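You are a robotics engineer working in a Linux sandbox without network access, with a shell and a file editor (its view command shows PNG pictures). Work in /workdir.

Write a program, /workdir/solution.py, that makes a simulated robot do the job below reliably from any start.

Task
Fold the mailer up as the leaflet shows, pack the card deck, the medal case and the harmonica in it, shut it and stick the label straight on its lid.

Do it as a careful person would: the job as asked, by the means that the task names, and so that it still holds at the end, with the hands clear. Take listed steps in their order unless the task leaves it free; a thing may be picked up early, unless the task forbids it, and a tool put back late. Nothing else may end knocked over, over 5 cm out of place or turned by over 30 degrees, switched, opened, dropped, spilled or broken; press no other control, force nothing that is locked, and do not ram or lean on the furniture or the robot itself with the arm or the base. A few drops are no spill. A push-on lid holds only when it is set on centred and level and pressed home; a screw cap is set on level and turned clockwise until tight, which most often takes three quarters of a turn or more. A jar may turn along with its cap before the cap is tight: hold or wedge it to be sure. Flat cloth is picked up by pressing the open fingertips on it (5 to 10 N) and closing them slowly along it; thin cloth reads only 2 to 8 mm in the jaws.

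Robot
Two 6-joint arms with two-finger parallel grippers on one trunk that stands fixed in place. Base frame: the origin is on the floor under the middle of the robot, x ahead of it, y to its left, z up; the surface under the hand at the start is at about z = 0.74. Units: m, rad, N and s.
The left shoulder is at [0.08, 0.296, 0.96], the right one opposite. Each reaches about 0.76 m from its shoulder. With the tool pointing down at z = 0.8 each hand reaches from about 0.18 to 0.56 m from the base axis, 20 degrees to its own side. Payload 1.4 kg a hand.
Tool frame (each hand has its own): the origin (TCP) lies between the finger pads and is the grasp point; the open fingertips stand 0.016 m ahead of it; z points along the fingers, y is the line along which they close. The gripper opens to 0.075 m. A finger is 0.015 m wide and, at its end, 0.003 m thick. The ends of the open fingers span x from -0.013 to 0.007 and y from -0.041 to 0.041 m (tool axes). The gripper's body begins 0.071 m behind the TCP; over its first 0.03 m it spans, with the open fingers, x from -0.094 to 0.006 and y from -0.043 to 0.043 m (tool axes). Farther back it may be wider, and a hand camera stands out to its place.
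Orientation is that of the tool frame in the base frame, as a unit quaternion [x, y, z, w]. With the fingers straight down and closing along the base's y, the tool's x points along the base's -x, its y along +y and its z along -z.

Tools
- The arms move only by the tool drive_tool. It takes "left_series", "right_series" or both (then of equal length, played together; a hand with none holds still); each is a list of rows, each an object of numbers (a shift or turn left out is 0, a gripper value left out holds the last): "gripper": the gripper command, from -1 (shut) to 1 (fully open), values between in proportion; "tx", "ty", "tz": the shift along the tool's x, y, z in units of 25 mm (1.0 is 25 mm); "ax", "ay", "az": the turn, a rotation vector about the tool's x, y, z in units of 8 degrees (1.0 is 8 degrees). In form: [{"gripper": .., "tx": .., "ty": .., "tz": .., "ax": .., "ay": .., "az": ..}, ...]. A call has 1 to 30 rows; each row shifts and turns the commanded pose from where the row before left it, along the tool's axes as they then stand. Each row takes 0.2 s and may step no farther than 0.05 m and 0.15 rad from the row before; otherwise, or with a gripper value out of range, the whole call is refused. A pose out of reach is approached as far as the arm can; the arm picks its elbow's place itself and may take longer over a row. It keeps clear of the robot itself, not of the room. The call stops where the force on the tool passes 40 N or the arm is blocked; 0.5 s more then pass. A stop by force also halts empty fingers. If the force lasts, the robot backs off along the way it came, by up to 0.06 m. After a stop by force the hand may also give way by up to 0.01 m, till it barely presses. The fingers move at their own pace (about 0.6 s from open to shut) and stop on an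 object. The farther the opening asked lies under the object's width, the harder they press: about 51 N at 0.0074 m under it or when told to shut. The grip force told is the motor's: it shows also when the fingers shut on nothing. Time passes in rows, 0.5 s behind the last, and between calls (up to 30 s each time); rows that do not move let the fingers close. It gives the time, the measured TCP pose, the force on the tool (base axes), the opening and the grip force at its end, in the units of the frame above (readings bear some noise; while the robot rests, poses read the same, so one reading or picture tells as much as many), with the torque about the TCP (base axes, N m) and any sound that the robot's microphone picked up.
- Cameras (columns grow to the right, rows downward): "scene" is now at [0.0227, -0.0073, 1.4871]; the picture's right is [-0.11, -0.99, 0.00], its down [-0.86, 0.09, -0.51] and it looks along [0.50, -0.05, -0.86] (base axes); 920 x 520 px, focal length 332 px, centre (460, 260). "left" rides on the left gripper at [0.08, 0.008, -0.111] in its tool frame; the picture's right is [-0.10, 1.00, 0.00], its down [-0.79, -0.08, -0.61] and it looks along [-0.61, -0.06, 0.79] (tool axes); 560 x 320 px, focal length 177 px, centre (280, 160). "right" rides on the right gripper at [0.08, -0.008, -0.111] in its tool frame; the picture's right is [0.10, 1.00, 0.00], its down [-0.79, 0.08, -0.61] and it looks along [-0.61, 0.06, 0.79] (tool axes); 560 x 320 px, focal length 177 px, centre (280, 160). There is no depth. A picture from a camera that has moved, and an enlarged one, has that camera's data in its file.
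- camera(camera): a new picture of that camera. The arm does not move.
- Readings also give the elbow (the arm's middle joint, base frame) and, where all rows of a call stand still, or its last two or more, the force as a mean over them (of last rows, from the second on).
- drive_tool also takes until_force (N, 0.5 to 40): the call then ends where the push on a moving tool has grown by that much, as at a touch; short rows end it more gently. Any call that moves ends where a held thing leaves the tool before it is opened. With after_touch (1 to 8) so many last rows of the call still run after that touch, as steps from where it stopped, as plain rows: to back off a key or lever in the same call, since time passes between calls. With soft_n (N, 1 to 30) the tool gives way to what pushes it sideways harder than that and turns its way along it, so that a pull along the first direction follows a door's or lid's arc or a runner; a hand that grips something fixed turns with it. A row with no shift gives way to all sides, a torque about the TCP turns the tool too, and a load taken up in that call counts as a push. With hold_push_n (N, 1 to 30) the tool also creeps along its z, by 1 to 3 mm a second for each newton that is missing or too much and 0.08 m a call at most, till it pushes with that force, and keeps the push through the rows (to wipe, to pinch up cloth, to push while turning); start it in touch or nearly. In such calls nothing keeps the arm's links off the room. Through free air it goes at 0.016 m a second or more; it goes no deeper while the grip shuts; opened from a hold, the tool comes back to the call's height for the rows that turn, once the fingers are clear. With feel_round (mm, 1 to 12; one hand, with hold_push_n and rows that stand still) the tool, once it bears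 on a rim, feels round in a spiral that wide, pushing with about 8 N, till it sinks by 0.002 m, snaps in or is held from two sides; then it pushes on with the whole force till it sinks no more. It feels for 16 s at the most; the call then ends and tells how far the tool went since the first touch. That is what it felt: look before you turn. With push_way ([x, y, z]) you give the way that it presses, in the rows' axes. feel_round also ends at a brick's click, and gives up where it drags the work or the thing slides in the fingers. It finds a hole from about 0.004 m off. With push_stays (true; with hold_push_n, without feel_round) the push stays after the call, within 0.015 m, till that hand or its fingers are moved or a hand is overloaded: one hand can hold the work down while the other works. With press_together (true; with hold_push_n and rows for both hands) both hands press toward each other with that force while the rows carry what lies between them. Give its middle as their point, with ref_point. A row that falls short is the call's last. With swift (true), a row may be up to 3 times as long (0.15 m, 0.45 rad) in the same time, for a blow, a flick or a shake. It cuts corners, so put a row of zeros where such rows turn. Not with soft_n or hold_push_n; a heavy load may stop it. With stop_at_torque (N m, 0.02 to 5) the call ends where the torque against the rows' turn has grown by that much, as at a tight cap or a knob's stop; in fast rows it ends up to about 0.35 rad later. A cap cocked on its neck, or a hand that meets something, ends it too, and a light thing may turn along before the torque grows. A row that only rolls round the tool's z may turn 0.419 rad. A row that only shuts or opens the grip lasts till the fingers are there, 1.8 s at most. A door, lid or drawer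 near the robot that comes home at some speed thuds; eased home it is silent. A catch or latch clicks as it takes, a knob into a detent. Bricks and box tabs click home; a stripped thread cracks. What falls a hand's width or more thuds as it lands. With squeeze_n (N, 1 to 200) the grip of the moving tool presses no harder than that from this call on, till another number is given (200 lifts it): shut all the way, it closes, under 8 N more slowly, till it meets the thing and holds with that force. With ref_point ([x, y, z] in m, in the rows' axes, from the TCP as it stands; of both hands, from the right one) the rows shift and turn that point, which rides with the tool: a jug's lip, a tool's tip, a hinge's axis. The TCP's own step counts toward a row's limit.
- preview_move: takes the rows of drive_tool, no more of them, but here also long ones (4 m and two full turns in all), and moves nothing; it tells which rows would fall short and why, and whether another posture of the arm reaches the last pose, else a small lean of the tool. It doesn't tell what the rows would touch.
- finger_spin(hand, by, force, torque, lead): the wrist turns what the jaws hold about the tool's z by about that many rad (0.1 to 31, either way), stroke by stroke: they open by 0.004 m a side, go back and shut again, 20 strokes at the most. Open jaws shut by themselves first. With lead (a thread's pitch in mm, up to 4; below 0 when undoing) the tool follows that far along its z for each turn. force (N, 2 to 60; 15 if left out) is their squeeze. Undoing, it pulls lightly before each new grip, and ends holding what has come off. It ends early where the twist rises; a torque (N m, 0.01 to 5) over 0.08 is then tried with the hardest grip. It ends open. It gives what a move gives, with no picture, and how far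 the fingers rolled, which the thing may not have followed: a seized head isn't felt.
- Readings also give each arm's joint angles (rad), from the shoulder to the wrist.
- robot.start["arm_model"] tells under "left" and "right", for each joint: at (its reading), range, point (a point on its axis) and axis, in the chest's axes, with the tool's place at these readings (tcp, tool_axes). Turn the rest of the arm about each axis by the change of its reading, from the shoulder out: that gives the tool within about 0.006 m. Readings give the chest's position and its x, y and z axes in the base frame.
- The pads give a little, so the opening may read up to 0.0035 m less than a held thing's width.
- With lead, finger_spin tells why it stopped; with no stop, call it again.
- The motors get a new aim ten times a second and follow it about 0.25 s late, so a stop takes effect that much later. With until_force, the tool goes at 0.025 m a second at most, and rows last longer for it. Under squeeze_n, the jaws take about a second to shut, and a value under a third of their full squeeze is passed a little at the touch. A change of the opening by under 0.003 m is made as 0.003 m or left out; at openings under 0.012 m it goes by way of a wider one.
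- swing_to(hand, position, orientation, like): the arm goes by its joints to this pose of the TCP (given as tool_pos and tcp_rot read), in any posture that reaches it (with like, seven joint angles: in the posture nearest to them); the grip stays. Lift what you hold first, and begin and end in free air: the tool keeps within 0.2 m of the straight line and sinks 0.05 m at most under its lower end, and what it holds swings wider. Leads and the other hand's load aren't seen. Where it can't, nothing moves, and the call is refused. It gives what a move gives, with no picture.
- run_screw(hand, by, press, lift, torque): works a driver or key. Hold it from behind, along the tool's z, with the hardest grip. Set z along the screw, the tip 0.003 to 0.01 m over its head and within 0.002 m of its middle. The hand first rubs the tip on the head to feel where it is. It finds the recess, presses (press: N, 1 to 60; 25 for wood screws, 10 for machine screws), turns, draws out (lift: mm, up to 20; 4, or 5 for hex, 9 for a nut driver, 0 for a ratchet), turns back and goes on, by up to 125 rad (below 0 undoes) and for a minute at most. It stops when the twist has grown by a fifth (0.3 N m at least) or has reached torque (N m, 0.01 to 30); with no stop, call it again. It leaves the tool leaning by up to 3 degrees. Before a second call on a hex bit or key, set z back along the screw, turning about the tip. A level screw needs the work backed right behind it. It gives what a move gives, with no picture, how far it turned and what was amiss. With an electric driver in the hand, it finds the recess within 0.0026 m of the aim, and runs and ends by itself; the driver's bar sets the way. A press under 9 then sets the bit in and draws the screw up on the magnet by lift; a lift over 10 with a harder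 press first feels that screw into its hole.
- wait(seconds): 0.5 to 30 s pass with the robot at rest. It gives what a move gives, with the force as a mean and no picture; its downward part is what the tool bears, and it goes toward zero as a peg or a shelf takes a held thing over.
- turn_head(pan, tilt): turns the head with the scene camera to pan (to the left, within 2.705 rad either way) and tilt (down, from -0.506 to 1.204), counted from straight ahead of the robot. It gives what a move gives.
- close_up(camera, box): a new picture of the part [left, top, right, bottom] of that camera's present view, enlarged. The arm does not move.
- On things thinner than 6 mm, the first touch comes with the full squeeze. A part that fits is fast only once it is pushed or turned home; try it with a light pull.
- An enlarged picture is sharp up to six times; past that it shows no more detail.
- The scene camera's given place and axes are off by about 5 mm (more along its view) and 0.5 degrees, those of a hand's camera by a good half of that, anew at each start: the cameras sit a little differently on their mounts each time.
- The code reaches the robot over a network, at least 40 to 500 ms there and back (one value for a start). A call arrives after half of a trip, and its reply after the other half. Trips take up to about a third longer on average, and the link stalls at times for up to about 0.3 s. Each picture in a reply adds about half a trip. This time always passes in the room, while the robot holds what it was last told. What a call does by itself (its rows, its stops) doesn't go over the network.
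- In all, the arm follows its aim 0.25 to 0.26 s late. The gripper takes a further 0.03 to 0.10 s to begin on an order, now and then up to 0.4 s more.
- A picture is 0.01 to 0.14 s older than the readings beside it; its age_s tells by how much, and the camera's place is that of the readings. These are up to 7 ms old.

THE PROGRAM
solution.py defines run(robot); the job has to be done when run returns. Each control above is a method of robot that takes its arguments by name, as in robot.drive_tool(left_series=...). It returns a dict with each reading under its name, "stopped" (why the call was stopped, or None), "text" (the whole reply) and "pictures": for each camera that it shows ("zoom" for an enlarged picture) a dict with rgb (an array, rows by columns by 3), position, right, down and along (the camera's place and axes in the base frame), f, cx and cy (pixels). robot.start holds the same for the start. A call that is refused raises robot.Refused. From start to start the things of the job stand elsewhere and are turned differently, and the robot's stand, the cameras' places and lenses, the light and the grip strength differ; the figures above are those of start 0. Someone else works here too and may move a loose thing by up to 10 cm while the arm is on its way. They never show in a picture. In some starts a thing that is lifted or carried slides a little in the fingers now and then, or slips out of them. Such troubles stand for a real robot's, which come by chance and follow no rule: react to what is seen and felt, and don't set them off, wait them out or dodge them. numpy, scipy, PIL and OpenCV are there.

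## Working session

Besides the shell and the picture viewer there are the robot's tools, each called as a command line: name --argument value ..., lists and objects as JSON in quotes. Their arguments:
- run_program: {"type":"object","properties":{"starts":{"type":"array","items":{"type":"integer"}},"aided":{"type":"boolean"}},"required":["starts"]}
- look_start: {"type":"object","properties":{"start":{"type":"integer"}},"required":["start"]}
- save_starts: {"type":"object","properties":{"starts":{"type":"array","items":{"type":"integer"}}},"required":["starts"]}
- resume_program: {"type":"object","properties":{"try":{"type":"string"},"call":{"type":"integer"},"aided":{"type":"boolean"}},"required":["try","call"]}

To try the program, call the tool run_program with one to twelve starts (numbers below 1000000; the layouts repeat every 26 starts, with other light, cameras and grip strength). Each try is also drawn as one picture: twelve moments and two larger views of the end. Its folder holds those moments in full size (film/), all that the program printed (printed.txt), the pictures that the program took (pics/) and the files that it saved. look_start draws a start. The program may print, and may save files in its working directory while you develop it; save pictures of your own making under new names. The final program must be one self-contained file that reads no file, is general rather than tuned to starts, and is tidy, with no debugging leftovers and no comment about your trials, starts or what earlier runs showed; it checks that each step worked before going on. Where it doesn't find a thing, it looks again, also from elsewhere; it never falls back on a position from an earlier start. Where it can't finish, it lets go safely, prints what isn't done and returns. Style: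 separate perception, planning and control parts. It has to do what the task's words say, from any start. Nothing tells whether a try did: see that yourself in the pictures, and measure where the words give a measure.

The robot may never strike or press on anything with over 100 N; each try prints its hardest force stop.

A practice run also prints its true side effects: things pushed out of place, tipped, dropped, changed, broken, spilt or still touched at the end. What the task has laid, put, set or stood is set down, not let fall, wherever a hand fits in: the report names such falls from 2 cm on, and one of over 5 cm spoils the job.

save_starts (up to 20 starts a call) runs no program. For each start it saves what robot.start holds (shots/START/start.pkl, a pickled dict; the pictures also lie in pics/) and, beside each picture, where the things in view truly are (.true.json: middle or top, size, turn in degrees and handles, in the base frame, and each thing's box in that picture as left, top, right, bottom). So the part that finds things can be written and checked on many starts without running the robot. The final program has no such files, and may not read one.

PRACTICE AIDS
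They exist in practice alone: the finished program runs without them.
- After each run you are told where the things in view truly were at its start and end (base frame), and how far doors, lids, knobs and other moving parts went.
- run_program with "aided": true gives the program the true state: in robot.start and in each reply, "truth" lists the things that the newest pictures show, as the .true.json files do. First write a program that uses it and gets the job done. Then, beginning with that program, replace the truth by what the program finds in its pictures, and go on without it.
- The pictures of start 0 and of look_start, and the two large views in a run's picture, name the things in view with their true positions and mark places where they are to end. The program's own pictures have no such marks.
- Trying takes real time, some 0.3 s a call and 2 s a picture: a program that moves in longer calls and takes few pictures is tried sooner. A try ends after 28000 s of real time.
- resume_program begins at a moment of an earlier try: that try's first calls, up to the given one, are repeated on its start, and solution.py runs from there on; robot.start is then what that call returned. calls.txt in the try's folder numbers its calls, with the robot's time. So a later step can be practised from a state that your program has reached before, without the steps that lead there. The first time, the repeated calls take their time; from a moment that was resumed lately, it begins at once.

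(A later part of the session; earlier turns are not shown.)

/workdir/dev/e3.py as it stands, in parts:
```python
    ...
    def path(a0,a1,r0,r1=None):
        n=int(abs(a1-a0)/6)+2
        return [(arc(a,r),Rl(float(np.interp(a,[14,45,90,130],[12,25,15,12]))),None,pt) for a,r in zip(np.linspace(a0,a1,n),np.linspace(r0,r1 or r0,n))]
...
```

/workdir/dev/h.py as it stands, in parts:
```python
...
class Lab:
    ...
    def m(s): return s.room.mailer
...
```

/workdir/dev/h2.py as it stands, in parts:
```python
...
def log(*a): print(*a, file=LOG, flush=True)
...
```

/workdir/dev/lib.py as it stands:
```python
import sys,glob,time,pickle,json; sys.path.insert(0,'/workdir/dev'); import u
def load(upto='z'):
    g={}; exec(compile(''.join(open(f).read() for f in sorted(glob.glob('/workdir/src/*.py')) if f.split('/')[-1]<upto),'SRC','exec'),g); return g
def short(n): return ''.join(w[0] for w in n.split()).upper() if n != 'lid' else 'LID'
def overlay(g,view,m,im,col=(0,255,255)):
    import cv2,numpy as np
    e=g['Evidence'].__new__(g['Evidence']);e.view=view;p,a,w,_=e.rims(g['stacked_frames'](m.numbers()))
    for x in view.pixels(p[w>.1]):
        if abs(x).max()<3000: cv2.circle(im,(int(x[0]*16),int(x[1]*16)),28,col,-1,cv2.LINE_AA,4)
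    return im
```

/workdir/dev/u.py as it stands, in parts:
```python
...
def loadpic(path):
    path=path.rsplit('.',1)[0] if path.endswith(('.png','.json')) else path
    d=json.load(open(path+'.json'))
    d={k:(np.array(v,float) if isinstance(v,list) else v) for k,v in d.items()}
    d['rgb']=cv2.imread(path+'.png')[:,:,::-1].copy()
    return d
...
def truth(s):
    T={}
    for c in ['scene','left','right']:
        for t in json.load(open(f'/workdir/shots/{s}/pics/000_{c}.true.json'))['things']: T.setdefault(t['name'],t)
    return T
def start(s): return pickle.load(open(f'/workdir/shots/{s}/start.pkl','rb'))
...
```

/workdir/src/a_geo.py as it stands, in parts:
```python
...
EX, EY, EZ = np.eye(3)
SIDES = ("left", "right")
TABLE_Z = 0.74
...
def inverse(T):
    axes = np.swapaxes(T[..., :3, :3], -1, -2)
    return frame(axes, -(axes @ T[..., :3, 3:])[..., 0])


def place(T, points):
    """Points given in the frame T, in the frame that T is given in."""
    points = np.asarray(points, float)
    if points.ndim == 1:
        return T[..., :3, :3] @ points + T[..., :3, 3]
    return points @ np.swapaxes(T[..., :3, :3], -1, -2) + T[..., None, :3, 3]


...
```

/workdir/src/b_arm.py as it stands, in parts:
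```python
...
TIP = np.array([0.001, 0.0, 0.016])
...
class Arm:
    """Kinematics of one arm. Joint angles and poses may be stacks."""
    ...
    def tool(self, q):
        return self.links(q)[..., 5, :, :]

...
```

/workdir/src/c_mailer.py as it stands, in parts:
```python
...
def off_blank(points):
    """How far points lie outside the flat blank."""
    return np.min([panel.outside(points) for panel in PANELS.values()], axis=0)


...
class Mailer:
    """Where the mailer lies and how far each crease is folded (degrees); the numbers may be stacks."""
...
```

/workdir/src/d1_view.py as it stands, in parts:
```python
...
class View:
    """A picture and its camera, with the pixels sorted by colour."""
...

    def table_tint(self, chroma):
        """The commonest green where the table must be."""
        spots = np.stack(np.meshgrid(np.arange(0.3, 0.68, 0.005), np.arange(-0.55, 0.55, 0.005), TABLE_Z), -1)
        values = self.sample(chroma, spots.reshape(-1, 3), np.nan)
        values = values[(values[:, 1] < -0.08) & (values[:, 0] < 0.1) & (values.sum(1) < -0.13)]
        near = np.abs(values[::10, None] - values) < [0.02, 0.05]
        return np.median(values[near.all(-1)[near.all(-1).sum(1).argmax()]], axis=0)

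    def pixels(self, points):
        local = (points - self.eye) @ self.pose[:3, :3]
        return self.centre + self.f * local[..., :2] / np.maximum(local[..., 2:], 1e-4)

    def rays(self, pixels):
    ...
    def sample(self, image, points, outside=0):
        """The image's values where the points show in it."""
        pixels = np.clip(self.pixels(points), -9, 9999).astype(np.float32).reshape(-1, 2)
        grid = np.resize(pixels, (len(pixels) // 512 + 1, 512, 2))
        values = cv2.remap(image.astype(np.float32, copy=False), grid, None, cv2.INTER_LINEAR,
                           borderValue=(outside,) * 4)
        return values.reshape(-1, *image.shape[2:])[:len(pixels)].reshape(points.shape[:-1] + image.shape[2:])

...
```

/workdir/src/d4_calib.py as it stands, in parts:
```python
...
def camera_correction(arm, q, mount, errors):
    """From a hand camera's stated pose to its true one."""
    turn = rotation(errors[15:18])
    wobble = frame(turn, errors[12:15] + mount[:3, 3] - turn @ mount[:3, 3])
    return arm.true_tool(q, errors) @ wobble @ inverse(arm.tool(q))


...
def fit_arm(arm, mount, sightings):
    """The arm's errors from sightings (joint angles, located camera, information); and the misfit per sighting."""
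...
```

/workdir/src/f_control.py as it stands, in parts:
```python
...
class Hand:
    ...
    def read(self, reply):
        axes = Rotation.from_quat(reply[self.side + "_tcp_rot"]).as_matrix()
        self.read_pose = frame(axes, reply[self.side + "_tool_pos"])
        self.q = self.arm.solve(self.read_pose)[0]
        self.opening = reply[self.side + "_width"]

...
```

run_program --starts '[12,0,4,10,21,24]' --aided true

```text
start 12: the program ran to its end; ended at 103 s after 55 calls; force stops 0; side effects: none; picture: runs/063_start12/film.png
truly, at the start (base frame, m): mailer middle [0.41, 0.033, 0.741], turned -87.0 degrees; card deck middle [0.47, 0.441, 0.748], turned -139.0 degrees; mailer inside top [0.414, 0.033, 0.743], turned -87.0 degrees; medal case middle [0.597, 0.334, 0.748], turned -174.0 degrees; harmonica middle [0.296, -0.266, 0.748], turned -151.0 degrees; label middle [0.524, -0.319, 0.815], turned -88.0 degrees; mailer left front ear middle [0.31, 0.15, 0.741], turned to -0.0 degrees (shut 90.0, open 0.0); mailer left wall top middle [0.402, 0.208, 0.741], turned to 0.0 degrees (shut 90.0, open 0.0); mailer left inner wall middle [0.4, 0.247, 0.741], turned to 0.0 degrees (shut 90.0, open 0.0); mailer left outer wall middle [0.403, 0.168, 0.741], turned to -0.0 degrees (shut 90.0, open 0.0); mailer right front ear middle [0.321, -0.093, 0.741], turned to -0.0 degrees (shut 90.0, open 0.0); mailer front wall middle [0.315, 0.029, 0.741], turned to -0.0 degrees (shut 90.0, open 0.0); mailer left back ear middle [0.498, 0.159, 0.741], turned to 0.0 degrees (shut 90.0, open 0.0); mailer right outer wall middle [0.416, -0.102, 0.741], turned to -0.0 degrees (shut 90.0, open 0.0); mailer right wall top middle [0.418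, -0.142, 0.741], turned to 0.0 degrees (shut 90.0, open 0.0); mailer back wall middle [0.505, 0.037, 0.741], turned to -0.0 degrees (shut 90.0, open 0.0)
truly, at the end (base frame, m): mailer middle [0.41, 0.033, 0.741], turned -87.0 degrees; card deck middle [0.47, 0.441, 0.748], turned -139.0 degrees; mailer inside top [0.414, 0.033, 0.743], turned -87.0 degrees; medal case middle [0.597, 0.334, 0.748], turned -174.0 degrees; harmonica middle [0.296, -0.266, 0.748], turned -151.0 degrees; label middle [0.524, -0.319, 0.815], turned -88.0 degrees; mailer left inner wall middle [0.4, 0.247, 0.741], turned to 0.0 degrees (shut 90.0, open 0.0); mailer left wall top middle [0.402, 0.208, 0.741], turned to 0.0 degrees (shut 90.0, open 0.0); mailer left front ear middle [0.31, 0.15, 0.741], turned to -0.0 degrees (shut 90.0, open 0.0); mailer right inner wall middle [0.42, -0.181, 0.741], turned to 0.0 degrees (shut 90.0, open 0.0); mailer left outer wall middle [0.403, 0.168, 0.741], turned to -0.0 degrees (shut 90.0, open 0.0); mailer right front ear middle [0.321, -0.093, 0.741], turned to -0.0 degrees (shut 90.0, open 0.0); mailer right wall top middle [0.418, -0.142, 0.741], turned to 0.0 degrees (shut 90.0, open 0.0); label feeder middle [0.562, -0.318, 0.777], turned -88.0 degrees
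truly, parts that move: mailer left front ear turns from 90 (shut) to 0 (open) degrees: -0 at the start, -0 to -0 on the way, -0 at the end; mailer left wall top turns from 90 (shut) to 0 (open) degrees: 0 at the start, 0 to 0 on the way, 0 at the end; mailer left inner wall turns from 90 (shut) to 0 (open) degrees: 0 at the start, 0 to 0 on the way, 0 at the end; mailer left outer wall turns from 90 (shut) to 0 (open) degrees: -0 at the start, -0 to -0 on the way, -0 at the end; mailer right front ear turns from 90 (shut) to 0 (open) degrees: -0 at the start, -0 to -0 on the way, -0 at the end; mailer front wall turns from 90 (shut) to 0 (open) degrees: -0 at the start, -0 to -0 on the way, -0 at the end; mailer left back ear turns from 90 (shut) to 0 (open) degrees: 0 at the start, 0 to 0 on the way, 0 at the end; mailer right outer wall turns from 90 (shut) to 0 (open) degrees: -0 at the start, -0 to -0 on the way, -0 at the end

start 0: the program ran to its end; ended at 15 s after 7 calls; force stops 0; side effects: none; picture: runs/063_start0/film.png
truly, at the start (base frame, m): mailer middle [0.507, 0.155, 0.741], turned -164.0 degrees; card deck middle [0.408, 0.357, 0.748], turned -161.0 degrees; mailer inside top [0.508, 0.151, 0.743], turned -164.0 degrees; medal case middle [0.61, 0.402, 0.748], turned -10.0 degrees; harmonica middle [0.438, -0.406, 0.748], turned -82.0 degrees; label middle [0.487, -0.242, 0.815], turned -114.0 degrees; mailer right front ear middle [0.364, 0.212, 0.741], turned to -0.0 degrees (shut 90.0, open 0.0); mailer right outer wall middle [0.377, 0.118, 0.741], turned to -0.0 degrees (shut 90.0, open 0.0); mailer front wall middle [0.481, 0.247, 0.741], turned to 0.0 degrees (shut 90.0, open 0.0); mailer right wall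 top middle [0.339, 0.107, 0.741], turned to 0.0 degrees (shut 90.0, open 0.0); mailer right lid wing middle [0.449, -0.058, 0.741], turned to 0.0 degrees (shut 90.0, open 0.0); mailer right inner wall middle [0.301, 0.096, 0.741], turned to -0.0 degrees (shut 90.0, open 0.0); mailer right back ear middle [0.416, 0.031, 0.741], turned to 0.0 degrees (shut 90.0, open 0.0); label feeder middle [0.522, -0.258, 0.777], turned -114.0 degrees; mailer left front ear middle [0.598, 0.279, 0.741], turned to -0.0 degrees (shut 90.0, open 0.0); mailer lid middle [0.559, -0.027, 0.741], turned to -0.0 degrees (shut 90.0, open 0.0)
truly, at the end (base frame, m): mailer middle [0.507, 0.155, 0.741], turned -164.0 degrees; card deck middle [0.408, 0.357, 0.748], turned -161.0 degrees; mailer inside top [0.508, 0.151, 0.743], turned -164.0 degrees; medal case middle [0.61, 0.402, 0.748], turned -10.0 degrees; harmonica middle [0.438, -0.406, 0.748], turned -82.0 degrees; label middle [0.487, -0.242, 0.815], turned -114.0 degrees; mailer right front ear middle [0.364, 0.212, 0.741], turned to -0.0 degrees (shut 90.0, open 0.0); mailer front wall middle [0.481, 0.247, 0.741], turned to 0.0 degrees (shut 90.0, open 0.0); mailer right wall top middle [0.339, 0.107, 0.741], turned to 0.0 degrees (shut 90.0, open 0.0); mailer right inner wall middle [0.301, 0.096, 0.741], turned to -0.0 degrees (shut 90.0, open 0.0); mailer right outer wall middle [0.377, 0.118, 0.741], turned to -0.0 degrees (shut 90.0, open 0.0); mailer right back ear middle [0.416, 0.031, 0.741], turned to 0.0 degrees (shut 90.0, open 0.0); mailer left front ear middle [0.598, 0.279, 0.741], turned to -0.0 degrees (shut 90.0, open 0.0); mailer back wall middle [0.533, 0.063, 0.741], turned to -0.0 degrees (shut 90.0, open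 0.0); label feeder middle [0.522, -0.258, 0.777], turned -114.0 degrees; mailer left outer wall middle [0.637, 0.192, 0.741], turned to -0.0 degrees (shut 90.0, open 0.0)
truly, parts that move: mailer right front ear turns from 90 (shut) to 0 (open) degrees: -0 at the start, -0 to -0 on the way, -0 at the end; mailer right outer wall turns from 90 (shut) to 0 (open) degrees: -0 at the start, -0 to -0 on the way, -0 at the end; mailer front wall turns from 90 (shut) to 0 (open) degrees: 0 at the start, 0 to 0 on the way, 0 at the end; mailer right wall top turns from 90 (shut) to 0 (open) degrees: 0 at the start, 0 to 0 on the way, 0 at the end; mailer right lid wing turns from 90 (shut) to 0 (open) degrees: 0 at the start, 0 to 0 on the way, 0 at the end; mailer right inner wall turns from 90 (shut) to 0 (open) degrees: -0 at the start, -0 to -0 on the way, -0 at the end; mailer right back ear turns from 90 (shut) to 0 (open) degrees: 0 at the start, 0 to 0 on the way, 0 at the end; mailer left front ear turns from 90 (shut) to 0 (open) degrees: -0 at the start, -0 to -0 on the way, -0 at the end

start 4: the program ran to its end; ended at 113 s after 57 calls; force stops 0; side effects: none; picture: runs/063_start4/film.png
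truly, at the start (base frame, m): mailer middle [0.27, -0.22, 0.741], turned -108.0 degrees; card deck middle [0.49, 0.131, 0.748], turned -155.0 degrees; mailer inside top [0.274, -0.221, 0.743], turned -108.0 degrees; medal case middle [0.257, 0.167, 0.748], turned 31.0 degrees; harmonica middle [0.351, -0.524, 0.748], turned -121.0 degrees; label middle [0.482, -0.506, 0.815], turned -87.0 degrees; mailer right back ear middle [0.323, -0.364, 0.741], turned to 0.0 degrees (shut 90.0, open 0.0); mailer right outer wall middle [0.229, -0.348, 0.741], turned to -0.0 degrees (shut 90.0, open 0.0); mailer right wall top middle [0.216, -0.386, 0.741], turned to 0.0 degrees (shut 90.0, open 0.0); mailer right lid wing middle [0.415, -0.387, 0.741], turned to 0.0 degrees (shut 90.0, open 0.0); mailer right inner wall middle [0.204, -0.424, 0.741], turned to 0.0 degrees (shut 90.0, open 0.0); mailer back wall middle [0.361, -0.249, 0.741], turned to -0.0 degrees (shut 90.0, open 0.0); mailer lid middle [0.451, -0.278, 0.741], turned to -0.0 degrees (shut 90.0, open 0.0); label feeder middle [0.52, -0.504, 0.777], turned -87.0 degrees; mailer front wall middle [0.18, -0.191, 0.741], turned to -0.0 degrees (shut 90.0, open 0.0); mailer tuck flap middle [0.537, -0.306, 0.741], turned to -0.0 degrees (shut 90.0, open 0.0)
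truly, at the end (base frame, m): mailer middle [0.27, -0.22, 0.741], turned -108.0 degrees; card deck middle [0.49, 0.131, 0.748], turned -155.0 degrees; mailer inside top [0.274, -0.221, 0.743], turned -108.0 degrees; medal case middle [0.257, 0.167, 0.748], turned 31.0 degrees; harmonica middle [0.351, -0.524, 0.748], turned -121.0 degrees; label middle [0.482, -0.506, 0.815], turned -87.0 degrees; mailer right wall top middle [0.216, -0.386, 0.741], turned to 0.0 degrees (shut 90.0, open 0.0); mailer right inner wall middle [0.204, -0.424, 0.741], turned to 0.0 degrees (shut 90.0, open 0.0); mailer right outer wall middle [0.229, -0.348, 0.741], turned to -0.0 degrees (shut 90.0, open 0.0); mailer right back ear middle [0.323, -0.364, 0.741], turned to 0.0 degrees (shut 90.0, open 0.0); mailer right lid wing middle [0.415, -0.387, 0.741], turned to 0.0 degrees (shut 90.0, open 0.0); mailer back wall middle [0.361, -0.249, 0.741], turned to -0.0 degrees (shut 90.0, open 0.0); mailer front wall middle [0.18, -0.191, 0.741], turned to -0.0 degrees (shut 90.0, open 0.0); mailer lid middle [0.451, -0.278, 0.741], turned to -0.0 degrees (shut 90.0, open 0.0); label feeder middle [0.52, -0.504, 0.777], turned -87.0 degrees; mailer left back ear middle [0.397, -0.134, 0.741], turned to 0.0 degrees (shut 90.0, open 0.0)
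truly, parts that move: mailer right back ear turns from 90 (shut) to 0 (open) degrees: 0 at the start, 0 to 0 on the way, 0 at the end; mailer right outer wall turns from 90 (shut) to 0 (open) degrees: -0 at the start, -0 to -0 on the way, -0 at the end; mailer right wall top turns from 90 (shut) to 0 (open) degrees: 0 at the start, 0 to 0 on the way, 0 at the end; mailer right lid wing turns from 90 (shut) to 0 (open) degrees: 0 at the start, 0 to 0 on the way, 0 at the end; mailer right inner wall turns from 90 (shut) to 0 (open) degrees: 0 at the start, 0 to 0 on the way, 0 at the end; mailer back wall turns from 90 (shut) to 0 (open) degrees: -0 at the start, -0 to -0 on the way, -0 at the end; mailer lid turns from 90 (shut) to 0 (open) degrees: -0 at the start, -0 to -0 on the way, -0 at the end; mailer front wall turns from 90 (shut) to 0 (open) degrees: -0 at the start, -0 to -0 on the way, -0 at the end

start 10: the program ran to its end; ended at 111 s after 56 calls; force stops 0; side effects: none; picture: runs/063_start10/film.png
truly, at the start (base frame, m): mailer middle [0.313, 0.141, 0.741], turned -116.0 degrees; card deck middle [0.241, 0.377, 0.748], turned -27.0 degrees; mailer inside top [0.316, 0.139, 0.743], turned -116.0 degrees; medal case middle [0.514, 0.393, 0.748], turned -79.0 degrees; harmonica middle [0.342, -0.233, 0.748], turned 99.0 degrees; label middle [0.448, -0.198, 0.815], turned -107.0 degrees; mailer right outer wall middle [0.254, 0.019, 0.741], turned to -0.0 degrees (shut 90.0, open 0.0); mailer right wall top middle [0.236, -0.017, 0.741], turned to 0.0 degrees (shut 90.0, open 0.0); mailer left inner wall middle [0.407, 0.333, 0.741], turned to 0.0 degrees (shut 90.0, open 0.0); mailer right inner wall middle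 [0.219, -0.052, 0.741], turned to 0.0 degrees (shut 90.0, open 0.0); mailer left wall top middle [0.389, 0.298, 0.741], turned to 0.0 degrees (shut 90.0, open 0.0); mailer right back ear middle [0.344, -0.01, 0.741], turned to 0.0 degrees (shut 90.0, open 0.0); mailer left front ear middle [0.281, 0.291, 0.741], turned to -0.0 degrees (shut 90.0, open 0.0); mailer left outer wall middle [0.372, 0.262, 0.741], turned to -0.0 degrees (shut 90.0, open 0.0); mailer right front ear middle [0.175, 0.073, 0.741], turned to -0.0 degrees (shut 90.0, open 0.0); mailer back wall middle [0.399, 0.099, 0.741], turned to -0.0 degrees (shut 90.0, open 0.0)
truly, at the end (base frame, m): mailer middle [0.313, 0.141, 0.741], turned -116.0 degrees; card deck middle [0.241, 0.377, 0.748], turned -27.0 degrees; mailer inside top [0.316, 0.139, 0.743], turned -116.0 degrees; medal case middle [0.514, 0.393, 0.748], turned -79.0 degrees; harmonica middle [0.342, -0.233, 0.748], turned 99.0 degrees; label middle [0.448, -0.198, 0.815], turned -107.0 degrees; mailer left front ear middle [0.281, 0.291, 0.741], turned to -0.0 degrees (shut 90.0, open 0.0); mailer left inner wall middle [0.407, 0.333, 0.741], turned to 0.0 degrees (shut 90.0, open 0.0); mailer left wall top middle [0.389, 0.298, 0.741], turned to 0.0 degrees (shut 90.0, open 0.0); mailer left outer wall middle [0.372, 0.262, 0.741], turned to -0.0 degrees (shut 90.0, open 0.0); mailer front wall middle [0.227, 0.182, 0.741], turned to -0.0 degrees (shut 90.0, open 0.0); label feeder middle [0.485, -0.209, 0.777], turned -107.0 degrees; mailer left back ear middle [0.451, 0.208, 0.741], turned to 0.0 degrees (shut 90.0, open 0.0)
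truly, parts that move: mailer right outer wall turns from 90 (shut) to 0 (open) degrees: -0 at the start, -0 to -0 on the way, -0 at the end; mailer right wall top turns from 90 (shut) to 0 (open) degrees: 0 at the start, 0 to 0 on the way, 0 at the end; mailer left inner wall turns from 90 (shut) to 0 (open) degrees: 0 at the start, 0 to 0 on the way, 0 at the end; mailer right inner wall turns from 90 (shut) to 0 (open) degrees: 0 at the start, 0 to 0 on the way, 0 at the end; mailer left wall top turns from 90 (shut) to 0 (open) degrees: 0 at the start, 0 to 0 on the way, 0 at the end; mailer right back ear turns from 90 (shut) to 0 (open) degrees: 0 at the start, 0 to 0 on the way, 0 at the end; mailer left front ear turns from 90 (shut) to 0 (open) degrees: -0 at the start, -0 to -0 on the way, -0 at the end; mailer left outer wall turns from 90 (shut) to 0 (open) degrees: -0 at the start, -0 to -0 on the way, -0 at the end

start 21: the program ran to its end; ended at 124 s after 56 calls; force stops 0; side effects: none; picture: runs/063_start21/film.png
truly, at the start (base frame, m): mailer middle [0.46, 0.095, 0.741], turned -49.0 degrees; card deck middle [0.373, 0.538, 0.748], turned -80.0 degrees; mailer inside top [0.464, 0.098, 0.743], turned -49.0 degrees; medal case middle [0.519, 0.434, 0.748], turned 175.0 degrees; harmonica middle [0.351, -0.31, 0.748], turned -46.0 degrees; label middle [0.622, -0.178, 0.815], turned -99.0 degrees; mailer front wall middle [0.389, 0.033, 0.741], turned to 0.0 degrees (shut 90.0, open 0.0); mailer left front ear middle [0.31, 0.125, 0.741], turned to -0.0 degrees (shut 90.0, open 0.0); mailer left inner wall middle [0.32, 0.257, 0.741], turned to 0.0 degrees (shut 90.0, open 0.0); mailer left wall top middle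 [0.345, 0.227, 0.741], turned to 0.0 degrees (shut 90.0, open 0.0); mailer left outer wall middle [0.372, 0.197, 0.741], turned to -0.0 degrees (shut 90.0, open 0.0); mailer right front ear middle [0.469, -0.058, 0.741], turned to -0.0 degrees (shut 90.0, open 0.0); mailer left back ear middle [0.452, 0.249, 0.741], turned to 0.0 degrees (shut 90.0, open 0.0); mailer right outer wall middle [0.549, -0.006, 0.741], turned to -0.0 degrees (shut 90.0, open 0.0); mailer left lid wing middle [0.528, 0.306, 0.741], turned to 0.0 degrees (shut 90.0, open 0.0); mailer back wall middle [0.533, 0.158, 0.741], turned to -0.0 degrees (shut 90.0, open 0.0)
truly, at the end (base frame, m): mailer middle [0.46, 0.095, 0.741], turned -49.0 degrees; card deck middle [0.373, 0.538, 0.748], turned -80.0 degrees; mailer inside top [0.464, 0.098, 0.743], turned -49.0 degrees; medal case middle [0.519, 0.434, 0.748], turned 175.0 degrees; harmonica middle [0.351, -0.31, 0.748], turned -46.0 degrees; label middle [0.622, -0.178, 0.815], turned -99.0 degrees; mailer left inner wall middle [0.32, 0.257, 0.741], turned to 0.0 degrees (shut 90.0, open 0.0); mailer left wall top middle [0.345, 0.227, 0.741], turned to 0.0 degrees (shut 90.0, open 0.0); mailer left outer wall middle [0.372, 0.197, 0.741], turned to -0.0 degrees (shut 90.0, open 0.0); mailer left back ear middle [0.452, 0.249, 0.741], turned to 0.0 degrees (shut 90.0, open 0.0); mailer left front ear middle [0.31, 0.125, 0.741], turned to -0.0 degrees (shut 90.0, open 0.0); mailer left lid wing middle [0.528, 0.306, 0.741], turned to 0.0 degrees (shut 90.0, open 0.0)
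truly, parts that move: mailer front wall turns from 90 (shut) to 0 (open) degrees: 0 at the start, 0 to 0 on the way, 0 at the end; mailer left front ear turns from 90 (shut) to 0 (open) degrees: -0 at the start, -0 to -0 on the way, -0 at the end; mailer left inner wall turns from 90 (shut) to 0 (open) degrees: 0 at the start, 0 to 0 on the way, 0 at the end; mailer left wall top turns from 90 (shut) to 0 (open) degrees: 0 at the start, 0 to 0 on the way, 0 at the end; mailer left outer wall turns from 90 (shut) to 0 (open) degrees: -0 at the start, -0 to -0 on the way, -0 at the end; mailer right front ear turns from 90 (shut) to 0 (open) degrees: -0 at the start, -0 to -0 on the way, -0 at the end; mailer left back ear turns from 90 (shut) to 0 (open) degrees: 0 at the start, 0 to 0 on the way, 0 at the end; mailer right outer wall turns from 90 (shut) to 0 (open) degrees: -0 at the start, -0 to -0 on the way, -0 at the end

start 24: the program ran to its end; ended at 121 s after 56 calls; force stops 0; side effects: none; picture: runs/063_start24/film.png
truly, at the start (base frame, m): mailer middle [0.422, -0.192, 0.741], turned -74.0 degrees; card deck middle [0.64, 0.074, 0.748], turned 131.0 degrees; mailer inside top [0.426, -0.191, 0.743], turned -74.0 degrees; medal case middle [0.397, 0.356, 0.748], turned 161.0 degrees; harmonica middle [0.543, -0.541, 0.748], turned 106.0 degrees; label middle [0.633, -0.423, 0.815], turned -78.0 degrees; mailer front wall middle [0.33, -0.219, 0.741], turned to 0.0 degrees (shut 90.0, open 0.0); mailer right front ear middle [0.365, -0.335, 0.741], turned to -0.0 degrees (shut 90.0, open 0.0); mailer left front ear middle [0.297, -0.102, 0.741], turned to -0.0 degrees (shut 90.0, open 0.0); mailer right outer wall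 middle [0.46, -0.321, 0.741], turned to -0.0 degrees (shut 90.0, open 0.0); mailer left outer wall middle [0.384, -0.062, 0.741], turned to -0.0 degrees (shut 90.0, open 0.0); mailer right wall top middle [0.471, -0.36, 0.741], turned to 0.0 degrees (shut 90.0, open 0.0); mailer back wall middle [0.514, -0.165, 0.741], turned to -0.0 degrees (shut 90.0, open 0.0); mailer left wall top middle [0.373, -0.024, 0.741], turned to 0.0 degrees (shut 90.0, open 0.0); mailer right inner wall middle [0.482, -0.397, 0.741], turned to 0.0 degrees (shut 90.0, open 0.0); mailer right back ear middle [0.546, -0.282, 0.741], turned to 0.0 degrees (shut 90.0, open 0.0)
truly, at the end (base frame, m): mailer middle [0.422, -0.192, 0.741], turned -74.0 degrees; card deck middle [0.64, 0.074, 0.748], turned 131.0 degrees; mailer inside top [0.426, -0.191, 0.743], turned -74.0 degrees; medal case middle [0.397, 0.356, 0.748], turned 161.0 degrees; harmonica middle [0.543, -0.541, 0.748], turned 106.0 degrees; label middle [0.633, -0.423, 0.815], turned -78.0 degrees; mailer right front ear middle [0.365, -0.335, 0.741], turned to -0.0 degrees (shut 90.0, open 0.0); mailer front wall middle [0.33, -0.219, 0.741], turned to 0.0 degrees (shut 90.0, open 0.0); mailer right wall top middle [0.471, -0.36, 0.741], turned to 0.0 degrees (shut 90.0, open 0.0); mailer right outer wall middle [0.46, -0.321, 0.741], turned to -0.0 degrees (shut 90.0, open 0.0); mailer right inner wall middle [0.482, -0.397, 0.741], turned to 0.0 degrees (shut 90.0, open 0.0); mailer left front ear middle [0.297, -0.102, 0.741], turned to -0.0 degrees (shut 90.0, open 0.0)
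truly, parts that move: mailer front wall turns from 90 (shut) to 0 (open) degrees: 0 at the start, 0 to 0 on the way, 0 at the end; mailer right front ear turns from 90 (shut) to 0 (open) degrees: -0 at the start, -0 to -0 on the way, -0 at the end; mailer left front ear turns from 90 (shut) to 0 (open) degrees: -0 at the start, -0 to -0 on the way, -0 at the end; mailer right outer wall turns from 90 (shut) to 0 (open) degrees: -0 at the start, -0 to -0 on the way, -0 at the end; mailer left outer wall turns from 90 (shut) to 0 (open) degrees: -0 at the start, -0 to -0 on the way, -0 at the end; mailer right wall top turns from 90 (shut) to 0 (open) degrees: 0 at the start, 0 to 0 on the way, 0 at the end; mailer back wall turns from 90 (shut) to 0 (open) degrees: -0 at the start, -0 to -0 on the way, -0 at the end; mailer left wall top turns from 90 (shut) to 0 (open) degrees: 0 at the start, 0 to 0 on the way, 0 at the end
```

```bash
cd /workdir; cat runs/063_start0/log.txt | tail -12 | cut -c1-150; cat runs/063_start12/log.txt | cut -c1-250; for s in 4 10 21 24; do echo == $s; grep -v "locate True" runs/063_start$s/log.txt | cut -c1-90; done
```

```text
  File "solution.py", line 1395, in calibrate
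    view = eyes.from_hand(side, tint_known=False)
  File "solution.py", line 889, in from_hand
    return View(picture, correction, self.tints[side] if tint_known else None)
  File "solution.py", line 414, in __init__
    self.tint = self.table_tint(chroma) if tint is None else tint
                ~~~~~~~~~~~~~~~^^^^^^^^
  File "solution.py", line 432, in table_tint
    return np.median(values[near.all(-1)[near.all(-1).sum(1).argmax()]], axis=0)
                                         ~~~~~~~~~~~~~~~~~~~~~~~~~~^^
ValueError: attempt to get argmax of an empty sequence

  locate True [ 5.7 -3.6 -5.1] [0.2 0.2 0.1] [-0.08 -0.2 ]
leaflet 0.72 [ 0.215      -0.61000001] [1.         0.69499999]
CHECKPOINT found 5 pics 2 t 9 cpu 3
  locate True [10.  -5.4 -1. ] [-1.7  1.1  2.8] [-0.07 -0.16]
  locate True [-6.3 -2.3 -1.1] [0.4 0.1 0.2] [-0.08 -0.18]
  locate True [1.8 4.  2.5] [-0.3 -0.3  0.1] [-0.09 -0.21]
  locate True [ 2.8 -1.  -1.1] [-0.4  0.6 -0.5] [-0.08 -0.19]
  locate True [-0.3  2.6 -0.9] [ 0.4 -0.3 -0.2] [-0.08 -0.16]
  locate True [ 1.2 -3.6 -3.9] [ 0.5 -0.3 -0.2] [-0.09 -0.18]
  locate True [ 0.3  3.4 -0.4] [-0.4 -0.1 -0.1] [-0.09 -0.18]
  locate True [ 0.  -2.1  1.7] [ 0.3  0.3 -0. ] [-0.09 -0.2 ]
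  locate True [ 1.  -0.1 -1. ] [ 0.1 -0.1  0.1] [-0.09 -0.2 ]
left [1.4 1.  0.8 1.2 1.3 1.3 0.8 0.6 0.5] [0.001, 0.0123, 0.0013, -0.0138, -0.0205, 0.0614, 0.0024, -0.0236, -0.0001, 0.0079, 0.0015, -0.0018, -0.0062, 0.0023, 0.0025, 0.0033, -0.0022, -0.0016, -0.0, 0.0007, 0.0013, 0.0055, 0.0049, 0.0001]
  locate True [  2.6  -1.3 -11.5] [-2.1 -3.4  0.5] [-0.08 -0.2 ]
  locate True [-3.3  3.2  1.8] [-0.3  0.6  0. ] [-0.08 -0.21]
  locate True [-0.4  0.2  1.8] [-0.3 -0.   0. ] [-0.08 -0.22]
  locate True [ 2.3 -0.9 -0.4] [ 0.6 -0.2  0.1] [-0.08 -0.21]
  locate True [ 1.8 -0.8  1. ] [-0.5 -0.3  0.5] [-0.08 -0.19]
  locate True [-1.6  1.4  2.1] [-0.1  0.2  0.1] [-0.08 -0.2 ]
  locate True [ 1.1  2.6 -0.3] [-0.3  0.  -0. ] [-0.08 -0.2 ]
  locate True [-0.3 -3.  -1.9] [-0.   0.1  0.4] [-0.08 -0.21]
  locate True [-1.  -2.7 -0.7] [-0.  -0.2  0.3] [-0.08 -0.23]
right [0.6 0.9 0.7 0.5 0.6 0.5 0.7 1.3 1.3] [-0.003, -0.0071, -0.0096, -0.046, -0.0343, -0.0057, -0.0003, -0.0118, 0.0004, -0.0061, 0.0009, -0.0033, -0.0027, -0.0022, 0.0025, -0.0023, -0.0014, 0.0009, 0.0, 0.0013, 0.001, 0.0106, 0.0027, 0.0]
CHECKPOINT calibrated 48 pics 24 t 97 cpu 14
  THING mailer [0.418 0.029] -88 err [ 8.  -3.5] -0.6
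  THING label [ 0.531 -0.322] -88 err [ 6.5 -3. ] 0.0
  THING card deck [0.48  0.434] 40 err [ 9.5 -6.5] -1.0
  THING medal case [0.607 0.329] 7 err [ 9.7 -5.3] 1.0
  THING harmonica [ 0.303 -0.267] 29 err [ 7.2 -1.3] 0.0
CHECKPOINT things 55 pics 29 t 101 cpu 15
== 4
leaflet 0.72 [ 0.155 -0.755] [0.93000001 0.53500003]
CHECKPOINT found 5 pics 2 t 7 cpu 4
left [0.8 1.2 0.4 0.8 0.6 1.2 0.7 0.9 0.7] [0.0116, 0.0302, -0.0124, -0.0157, 0.0324, 0.00
right [0.6 0.9 0.8 0.5 0.7 0.8 0.5 0.6 0.7] [0.011, -0.0017, 0.0032, -0.0132, 0.0253, 0.09
CHECKPOINT calibrated 50 pics 24 t 107 cpu 16
  THING mailer [ 0.266 -0.223] -108 err [-4.3 -3.1] -0.4
  THING label [ 0.475 -0.51 ] -88 err [-7.5 -4.1] -1.0
  THING card deck [0.488 0.125] 24 err [-2.5 -6.3] -1.0
  THING medal case [0.256 0.162] 31 err [-1.5 -4.5] 0.0
  THING harmonica [ 0.344 -0.527] 61 err [-6.8 -3. ] 2.0
CHECKPOINT things 57 pics 29 t 110 cpu 17
== 10
leaflet 0.72 [ 0.16500001 -0.55500001] [0.94499999 0.74000001]
CHECKPOINT found 5 pics 2 t 9 cpu 3
left [0.7 0.9 0.7 0.9 0.9 1.1 0.9 1.1 0.6] [-0.0053, -0.0138, 0.0095, -0.0528, -0.0048, 0.
right [0.5 1.3 0.6 0.5 0.5 0.6 0.9 1.  1.1] [-0.0016, -0.0027, -0.0043, -0.0515, -0.0029, 
CHECKPOINT calibrated 49 pics 24 t 106 cpu 16
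  THING mailer [0.319 0.135] -116 err [ 5.6 -6.3] 0.2
  THING label [ 0.455 -0.202] -108 err [ 7.3 -3.6] -0.5
  THING card deck [0.246 0.369] 154 err [ 5.5 -8.3] 1.0
  THING medal case [0.518 0.386] 101 err [ 4.  -6.6] 0.0
  THING harmonica [ 0.35  -0.238] 100 err [ 8.  -4.7] 1.0
CHECKPOINT things 56 pics 29 t 109 cpu 17
== 21
leaflet 0.79 [ 0.25999999 -0.55000001] [1.04999995 0.745     ]
CHECKPOINT found 5 pics 2 t 10 cpu 3
left [1.3 0.9 1.3 1.4 0.8 0.5 0.6 0.9 0.7] [-0.0057, -0.0126, 0.0052, -0.0176, 0.0111, 0.0
right [2.1 1.3 1.2 1.  0.7 1.3 1.5 0.6 1. ] [-0.0182, -0.016, -0.004, -0.0186, -0.0385, 0.
CHECKPOINT calibrated 49 pics 24 t 120 cpu 16
  THING mailer [0.469 0.096] -48 err [8.7 0.7] 0.6
  THING label [ 0.631 -0.175] -99 err [8.8 2.9] 0.0
  THING card deck [0.376 0.535] 101 err [ 3.5 -2.8] 1.0
  THING medal case [0.524 0.433] 174 err [ 4.5 -1. ] -1.0
  THING harmonica [ 0.363 -0.307] 134 err [11.8  2.7] 0.0
CHECKPOINT things 56 pics 29 t 122 cpu 17
== 24
leaflet 0.7380000000000001 [ 0.25999999 -0.685     ] [1.03999996 0.60000002]
CHECKPOINT found 5 pics 2 t 7 cpu 3
left [1.3 1.4 0.7 0.7 1.4 0.6 0.6 0.6 0.8] [0.0061, 0.0203, -0.0071, -0.0115, 0.0145, 0.01
right [0.7 0.8 0.8 0.8 0.5 1.1 1.1 0.5 1.1] [0.0051, -0.0171, 0.0028, -0.0031, 0.0225, -0.
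CHECKPOINT calibrated 49 pics 24 t 113 cpu 13
  THING mailer [ 0.426 -0.184] -74 err [4.3 8.2] 0.3
  THING label [ 0.636 -0.414] -79 err [3.5 9. ] -1.0
  THING card deck [0.645 0.081] 131 err [5.2 6.8] 0.0
  THING medal case [0.401 0.362] 159 err [4.2 6.5] -2.0
  THING harmonica [ 0.547 -0.531] 108 err [4.  9.8] 2.0
CHECKPOINT things 56 pics 29 t 117 cpu 14
```

```bash
cd /workdir/dev && cat > t.py <<'E'
from lib import *; g=load(); globals().update(g); np.set_printoptions(suppress=True,linewidth=200)
for S in (12,4,10,21,24):
    st=u.start(S)
    print(S,[np.round(View(st['pictures'][c]).tint,2) for c in ('scene','left','right')])
    for side in SIDES:
        s,mount=pickle.load(open(f'../runs/063_start{S}/{side}.pkl','rb'));arm=Arm(st,side);E=[]
        for k in range(len(s)):
            arm.errors*=0;e,_=fit_arm(arm,mount,s[:k]+s[k+1:]);q,pose,info=s[k]
            pred=camera_correction(arm,q,mount,e)@arm.tool(q)@mount;p=place(inverse(mount),TIP)+0
            p=place(inverse(pose),place(pose,p)-.12*EZ)
            E.append(place(pose,p)-place(pred,p))
        E=np.array(E)*1e3;print('  ',side,np.round(np.sqrt((E**2).mean(0)),1),np.round(np.linalg.norm(E,axis=1),1))
E
python3 t.py; python3 - <<'E'
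import sys;sys.path.insert(0,'/workdir/dev')
from lib import *; g=load(); globals().update(g)
print([ (S,*[np.round(View(u.start(S)['pictures'][c]).tint,2).tolist() for c in ('left','right')]) for S in (0,1,2,3)])
import glob
f=sorted(glob.glob('/workdir/runs/063_start0/pics/*.png'));print(f)
ims=[cv2.resize(cv2.imread(x),(690,390)) for x in (f[0],f[-1])];cv2.imwrite('/workdir/dev/t.png',np.hstack(ims))
E
```

```text
12 [array([-0.08, -0.2 ], dtype=float32), array([-0.09, -0.2 ], dtype=float32), array([-0.08, -0.2 ], dtype=float32)]
   left [1.2 1.8 1.5] [3.7 1.6 1.4 2.8 3.7 2.8 1.4 3.  1.3]
   right [0.8 1.4 0.9] [1.9 1.  1.5 0.8 0.8 1.4 2.2 2.5 3. ]
4 [array([-0.04, -0.22], dtype=float32), array([-0.02, -0.21], dtype=float32), array([-0.06, -0.21], dtype=float32)]
   left [1.1 1.5 1.3] [1.3 1.3 0.3 3.7 1.8 2.5 2.6 3.1 1.4]
   right [1.  1.6 1.6] [1.8 2.9 2.  2.4 2.1 3.2 1.7 2.9 2.6]
10 [array([-0.04, -0.23], dtype=float32), array([-0.1, -0.2], dtype=float32), array([-0.06, -0.21], dtype=float32)]
   left [1.  1.5 1.6] [0.9 1.8 2.1 3.5 1.3 3.4 3.1 2.8 1.1]
   right [1.5 1.  1.1] [3.6 2.4 1.4 1.2 1.7 2.9 0.8 1.2 1.9]
21 [array([-0.07, -0.26], dtype=float32), array([-0.12, -0.23], dtype=float32), array([-0.1 , -0.22], dtype=float32)]
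   left [1.3 1.  1.3] [2.3 2.3 1.6 3.  3.  1.2 1.3 2.  0.8]
   right [2.9 1.8 2.4] [5.1 4.3 3.6 2.5 1.4 5.5 5.4 3.  4.7]
24 [array([-0.06, -0.17], dtype=float32), array([-0.05, -0.15], dtype=float32), array([-0.07, -0.16], dtype=float32)]
   left [0.9 1.  1.7] [1.5 0.7 1.  2.4 2.3 1.3 3.5 1.8 3.2]
   right [1.1 1.3 1.4] [1.2 3.3 2.1 1.7 2.3 2.7 3.  0.9 0.9]
[(0, [-0.029999999329447746, -0.3100000023841858], [-0.03999999910593033, -0.23999999463558197]), (1, [-0.03999999910593033, -0.23000000417232513], [-0.05999999865889549, -0.23000000417232513]), (2, [-0.029999999329447746, -0.2800000011920929], [-0.019999999552965164, -0.33000001311302185]), (3, [-0.10000000149011612, -0.27000001072883606], [-0.029999999329447746, -0.3400000035762787])]
['/workdir/runs/063_start0/pics/000_left.png', '/workdir/runs/063_start0/pics/000_right.png', '/workdir/runs/063_start0/pics/000_scene.png', '/workdir/runs/063_start0/pics/005_scene.png', '/workdir/runs/063_start0/pics/006_zoom.png', '/workdir/runs/063_start0/pics/009_left.png']
```

View /workdir/dev/t.png

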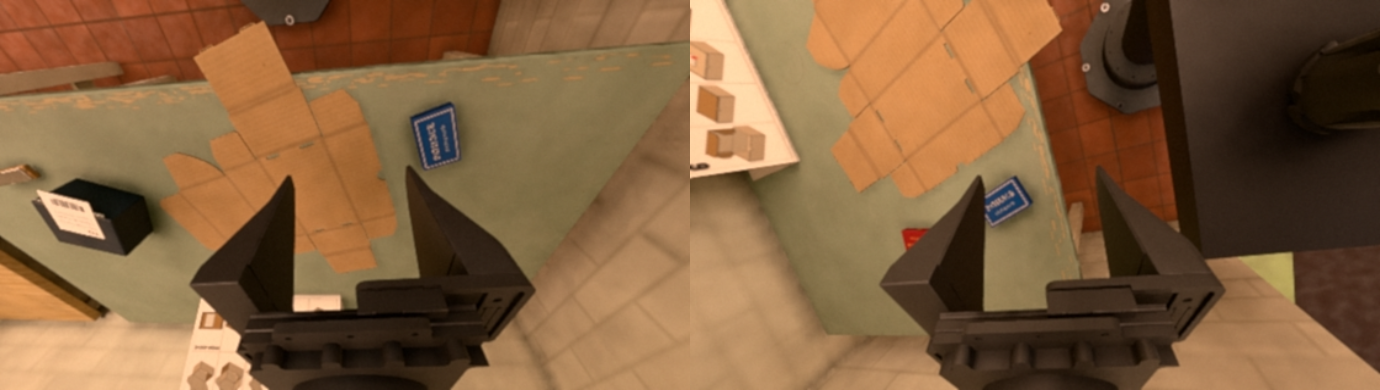

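```bash
cd /workdir/dev && python3 - <<'E'
from lib import *; g=load(); globals().update(g)
for n,pts in (('000_left',[(450,100),(80,130),(100,220),(300,75)]),('009_left',[(80,60),(100,220),(130,170),(270,140)])):
    p=u.loadpic('/workdir/runs/063_start0/pics/'+n);l=np.log(cv2.GaussianBlur(p['rgb'].astype(np.float32),(0,0),2)+6)
    print(n,[np.round([l[y,x,0]-l[y,x,1],l[y,x,2]-l[y,x,1],l[y,x,1]],2).tolist() for x,y in pts])
p=u.start(0)['pictures']['left'];l=np.log(cv2.GaussianBlur(p['rgb'].astype(np.float32),(0,0),2)+6);print([np.round([l[y,x,0]-l[y,x,1],l[y,x,2]-l[y,x,1]],2).tolist() for x,y in [(450,100),(80,130)]])
v=View(u.loadpic('/workdir/runs/063_start0/pics/000_left'));print(v.tint)
print(open('/workdir/runs/063_start0/log.txt').read()[:400])
E
```

```text
000_left [[0.1599999964237213, -0.38999998569488525, 4.800000190734863], [0.15000000596046448, -0.3499999940395355, 4.889999866485596], [0.15000000596046448, -0.3499999940395355, 5.010000228881836], [0.15000000596046448, -0.36000001430511475, 4.869999885559082]]
009_left [[0.1599999964237213, -0.3499999940395355, 5.03000020980835], [0.15000000596046448, -0.4099999964237213, 4.789999961853027], [0.15000000596046448, -0.3799999952316284, 4.909999847412109], [0.15000000596046448, -0.3499999940395355, 4.920000076293945]]
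[[0.1599999964237213, -0.38999998569488525], [0.15000000596046448, -0.3499999940395355]]
[-0.02583396 -0.31450486]
  locate True [ 0.5 -0.7  0. ] [ 0.1  0.  -0. ] [-0.04 -0.24]
leaflet 0.8650000000000001 [ 0.30000001 -0.64999998] [1.04999995 0.64499998]
CHECKPOINT found 5 pics 2 t 9 cpu 2
Traceback (most recent call last):
  File "solution.py", line 1510, in run
    s, mis = calibrate(b, side); log(side, np.round(mis, 1), np.round(b.hands[side].arm.errors, 4).tolist()); pickle.dump((s, b.eyes.mounts[side]), op
```

```bash
cd /workdir && python3 - <<'E'
def sub(p,a,b,n=1):
    p='/workdir/src/'+p;s=open(p).read();assert a in s,(p,a);open(p,'w').write(s.replace(a,b,n))
s=open('/workdir/src/d1_view.py').read()
i=s.index('    def table_tint');j=s.index('    def pixels')
s=s[:i]+'''    def table_tint(self, chroma):
        """The table's colour: of the two common hues where the table must be, the card's is the redder."""
        spots = np.stack(np.meshgrid(np.arange(0.3, 0.7, 0.008), np.arange(-0.55, 0.55, 0.008), TABLE_Z), -1)
        values, light = (self.sample(image, spots.reshape(-1, 3), np.nan) for image in (chroma, self.light))
        values = values[(values.sum(1) < -0.1) & (light > np.nanpercentile(np.r_[light, 0], 80) - 0.6)]
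        if len(values) < 50:
            return np.zeros(2)
        support = np.sum(np.all(np.abs(values[::5, None] - values) < [0.02, 0.05], axis=-1), axis=1)
        least_red = values[::5][support > support.max() / 5, 0].min()
        return np.median(values[values[:, 0] < least_red + 0.1], axis=0)

'''+s[j:]
open('/workdir/src/d1_view.py','w').write(s)
E
cat > dev/tint.py <<'E'
from lib import *; g=load('e'); globals().update(g)
import os
R=[]
for S in sorted(map(int,os.listdir('../shots'))):
    st=u.start(S);T=u.truth(S%26);t=T['mailer'];m=Mailer(*t['centre'][:2],t['yaw'])
    for c in ('scene','left','right'):
        v=View(st['pictures'][c]);G=np.stack(np.meshgrid(np.arange(-.3,.3,.01),np.arange(-.25,.4,.01),0),-1).reshape(-1,3);d=off_blank(G);P=place(m.pose,G)
        lit=v.sample(v.light,P)>v.ground_light-.7
        a=lit&(d<-.03);b=lit&(d>.04)&(d<.09)&(P[:,0]>.31)&(P[:,0]<.7)
        if a.sum()<20 or b.sum()<20: continue
        r=(v.sample(v.card,P[a]).mean(),v.sample(v.table,P[b]).mean());R.append([*v.tint,np.median(v.sample(v.red,P[a])),np.median(v.sample(v.blue,P[a])),*r])
        if min(r)<.7: print(S,c,np.round(R[-1],2))
print(np.round(np.percentile(R,[0,5,50,95,100],axis=0),2),len(R))
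E
cd dev; python3 tint.py
```

```text
10 right [-0.06 -0.21  0.29 -0.23  0.99  0.7 ]
11 left [-0.03 -0.3   0.29 -0.24  0.96  0.69]
19 scene [-0.02 -0.31  0.32 -0.32  1.    0.66]
23 right [-0.02 -0.24  0.28 -0.23  0.89  0.62]
[[-0.13 -0.36  0.26 -0.33  0.79  0.62]
 [-0.12 -0.34  0.27 -0.3   0.89  0.74]
 [-0.06 -0.23  0.29 -0.23  0.99  0.9 ]
 [-0.01 -0.16  0.32 -0.17  1.    0.99]
 [ 0.15 -0.11  0.32 -0.16  1.    0.99]] 78
```

save_starts --starts '[26,27,28,29,30,31,32,33,34,35,36,37,38,39,40,41,42,43,44,45]'

```text
shots/26: start.pkl, pics/000_scene.true.json, pics/000_right.true.json, pics/000_left.true.json
shots/27: start.pkl, pics/000_scene.true.json, pics/000_right.true.json, pics/000_left.true.json
shots/28: start.pkl, pics/000_scene.true.json, pics/000_right.true.json, pics/000_left.true.json
shots/29: start.pkl, pics/000_scene.true.json, pics/000_right.true.json, pics/000_left.true.json
shots/30: start.pkl, pics/000_scene.true.json, pics/000_right.true.json, pics/000_left.true.json
shots/31: start.pkl, pics/000_scene.true.json, pics/000_right.true.json, pics/000_left.true.json
shots/32: start.pkl, pics/000_scene.true.json, pics/000_right.true.json, pics/000_left.true.json
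shots/33: start.pkl, pics/000_scene.true.json, pics/000_right.true.json, pics/000_left.true.json
shots/34: start.pkl, pics/000_scene.true.json, pics/000_right.true.json, pics/000_left.true.json
shots/35: start.pkl, pics/000_scene.true.json, pics/000_right.true.json, pics/000_left.true.json
shots/36: start.pkl, pics/000_scene.true.json, pics/000_right.true.json, pics/000_left.true.json
shots/37: start.pkl, pics/000_scene.true.json, pics/000_right.true.json, pics/000_left.true.json
shots/38: start.pkl, pics/000_scene.true.json, pics/000_right.true.json, pics/000_left.true.json
shots/39: start.pkl, pics/000_scene.true.json, pics/000_right.true.json, pics/000_left.true.json
shots/40: start.pkl, pics/000_scene.true.json, pics/000_right.true.json, pics/000_left.true.json
shots/41: start.pkl, pics/000_scene.true.json, pics/000_right.true.json, pics/000_left.true.json
shots/42: start.pkl, pics/000_scene.true.json, pics/000_right.true.json, pics/000_left.true.json
shots/43: start.pkl, pics/000_scene.true.json, pics/000_right.true.json, pics/000_left.true.json
shots/44: start.pkl, pics/000_scene.true.json, pics/000_right.true.json, pics/000_left.true.json
shots/45: start.pkl, pics/000_scene.true.json, pics/000_right.true.json, pics/000_left.true.json
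```

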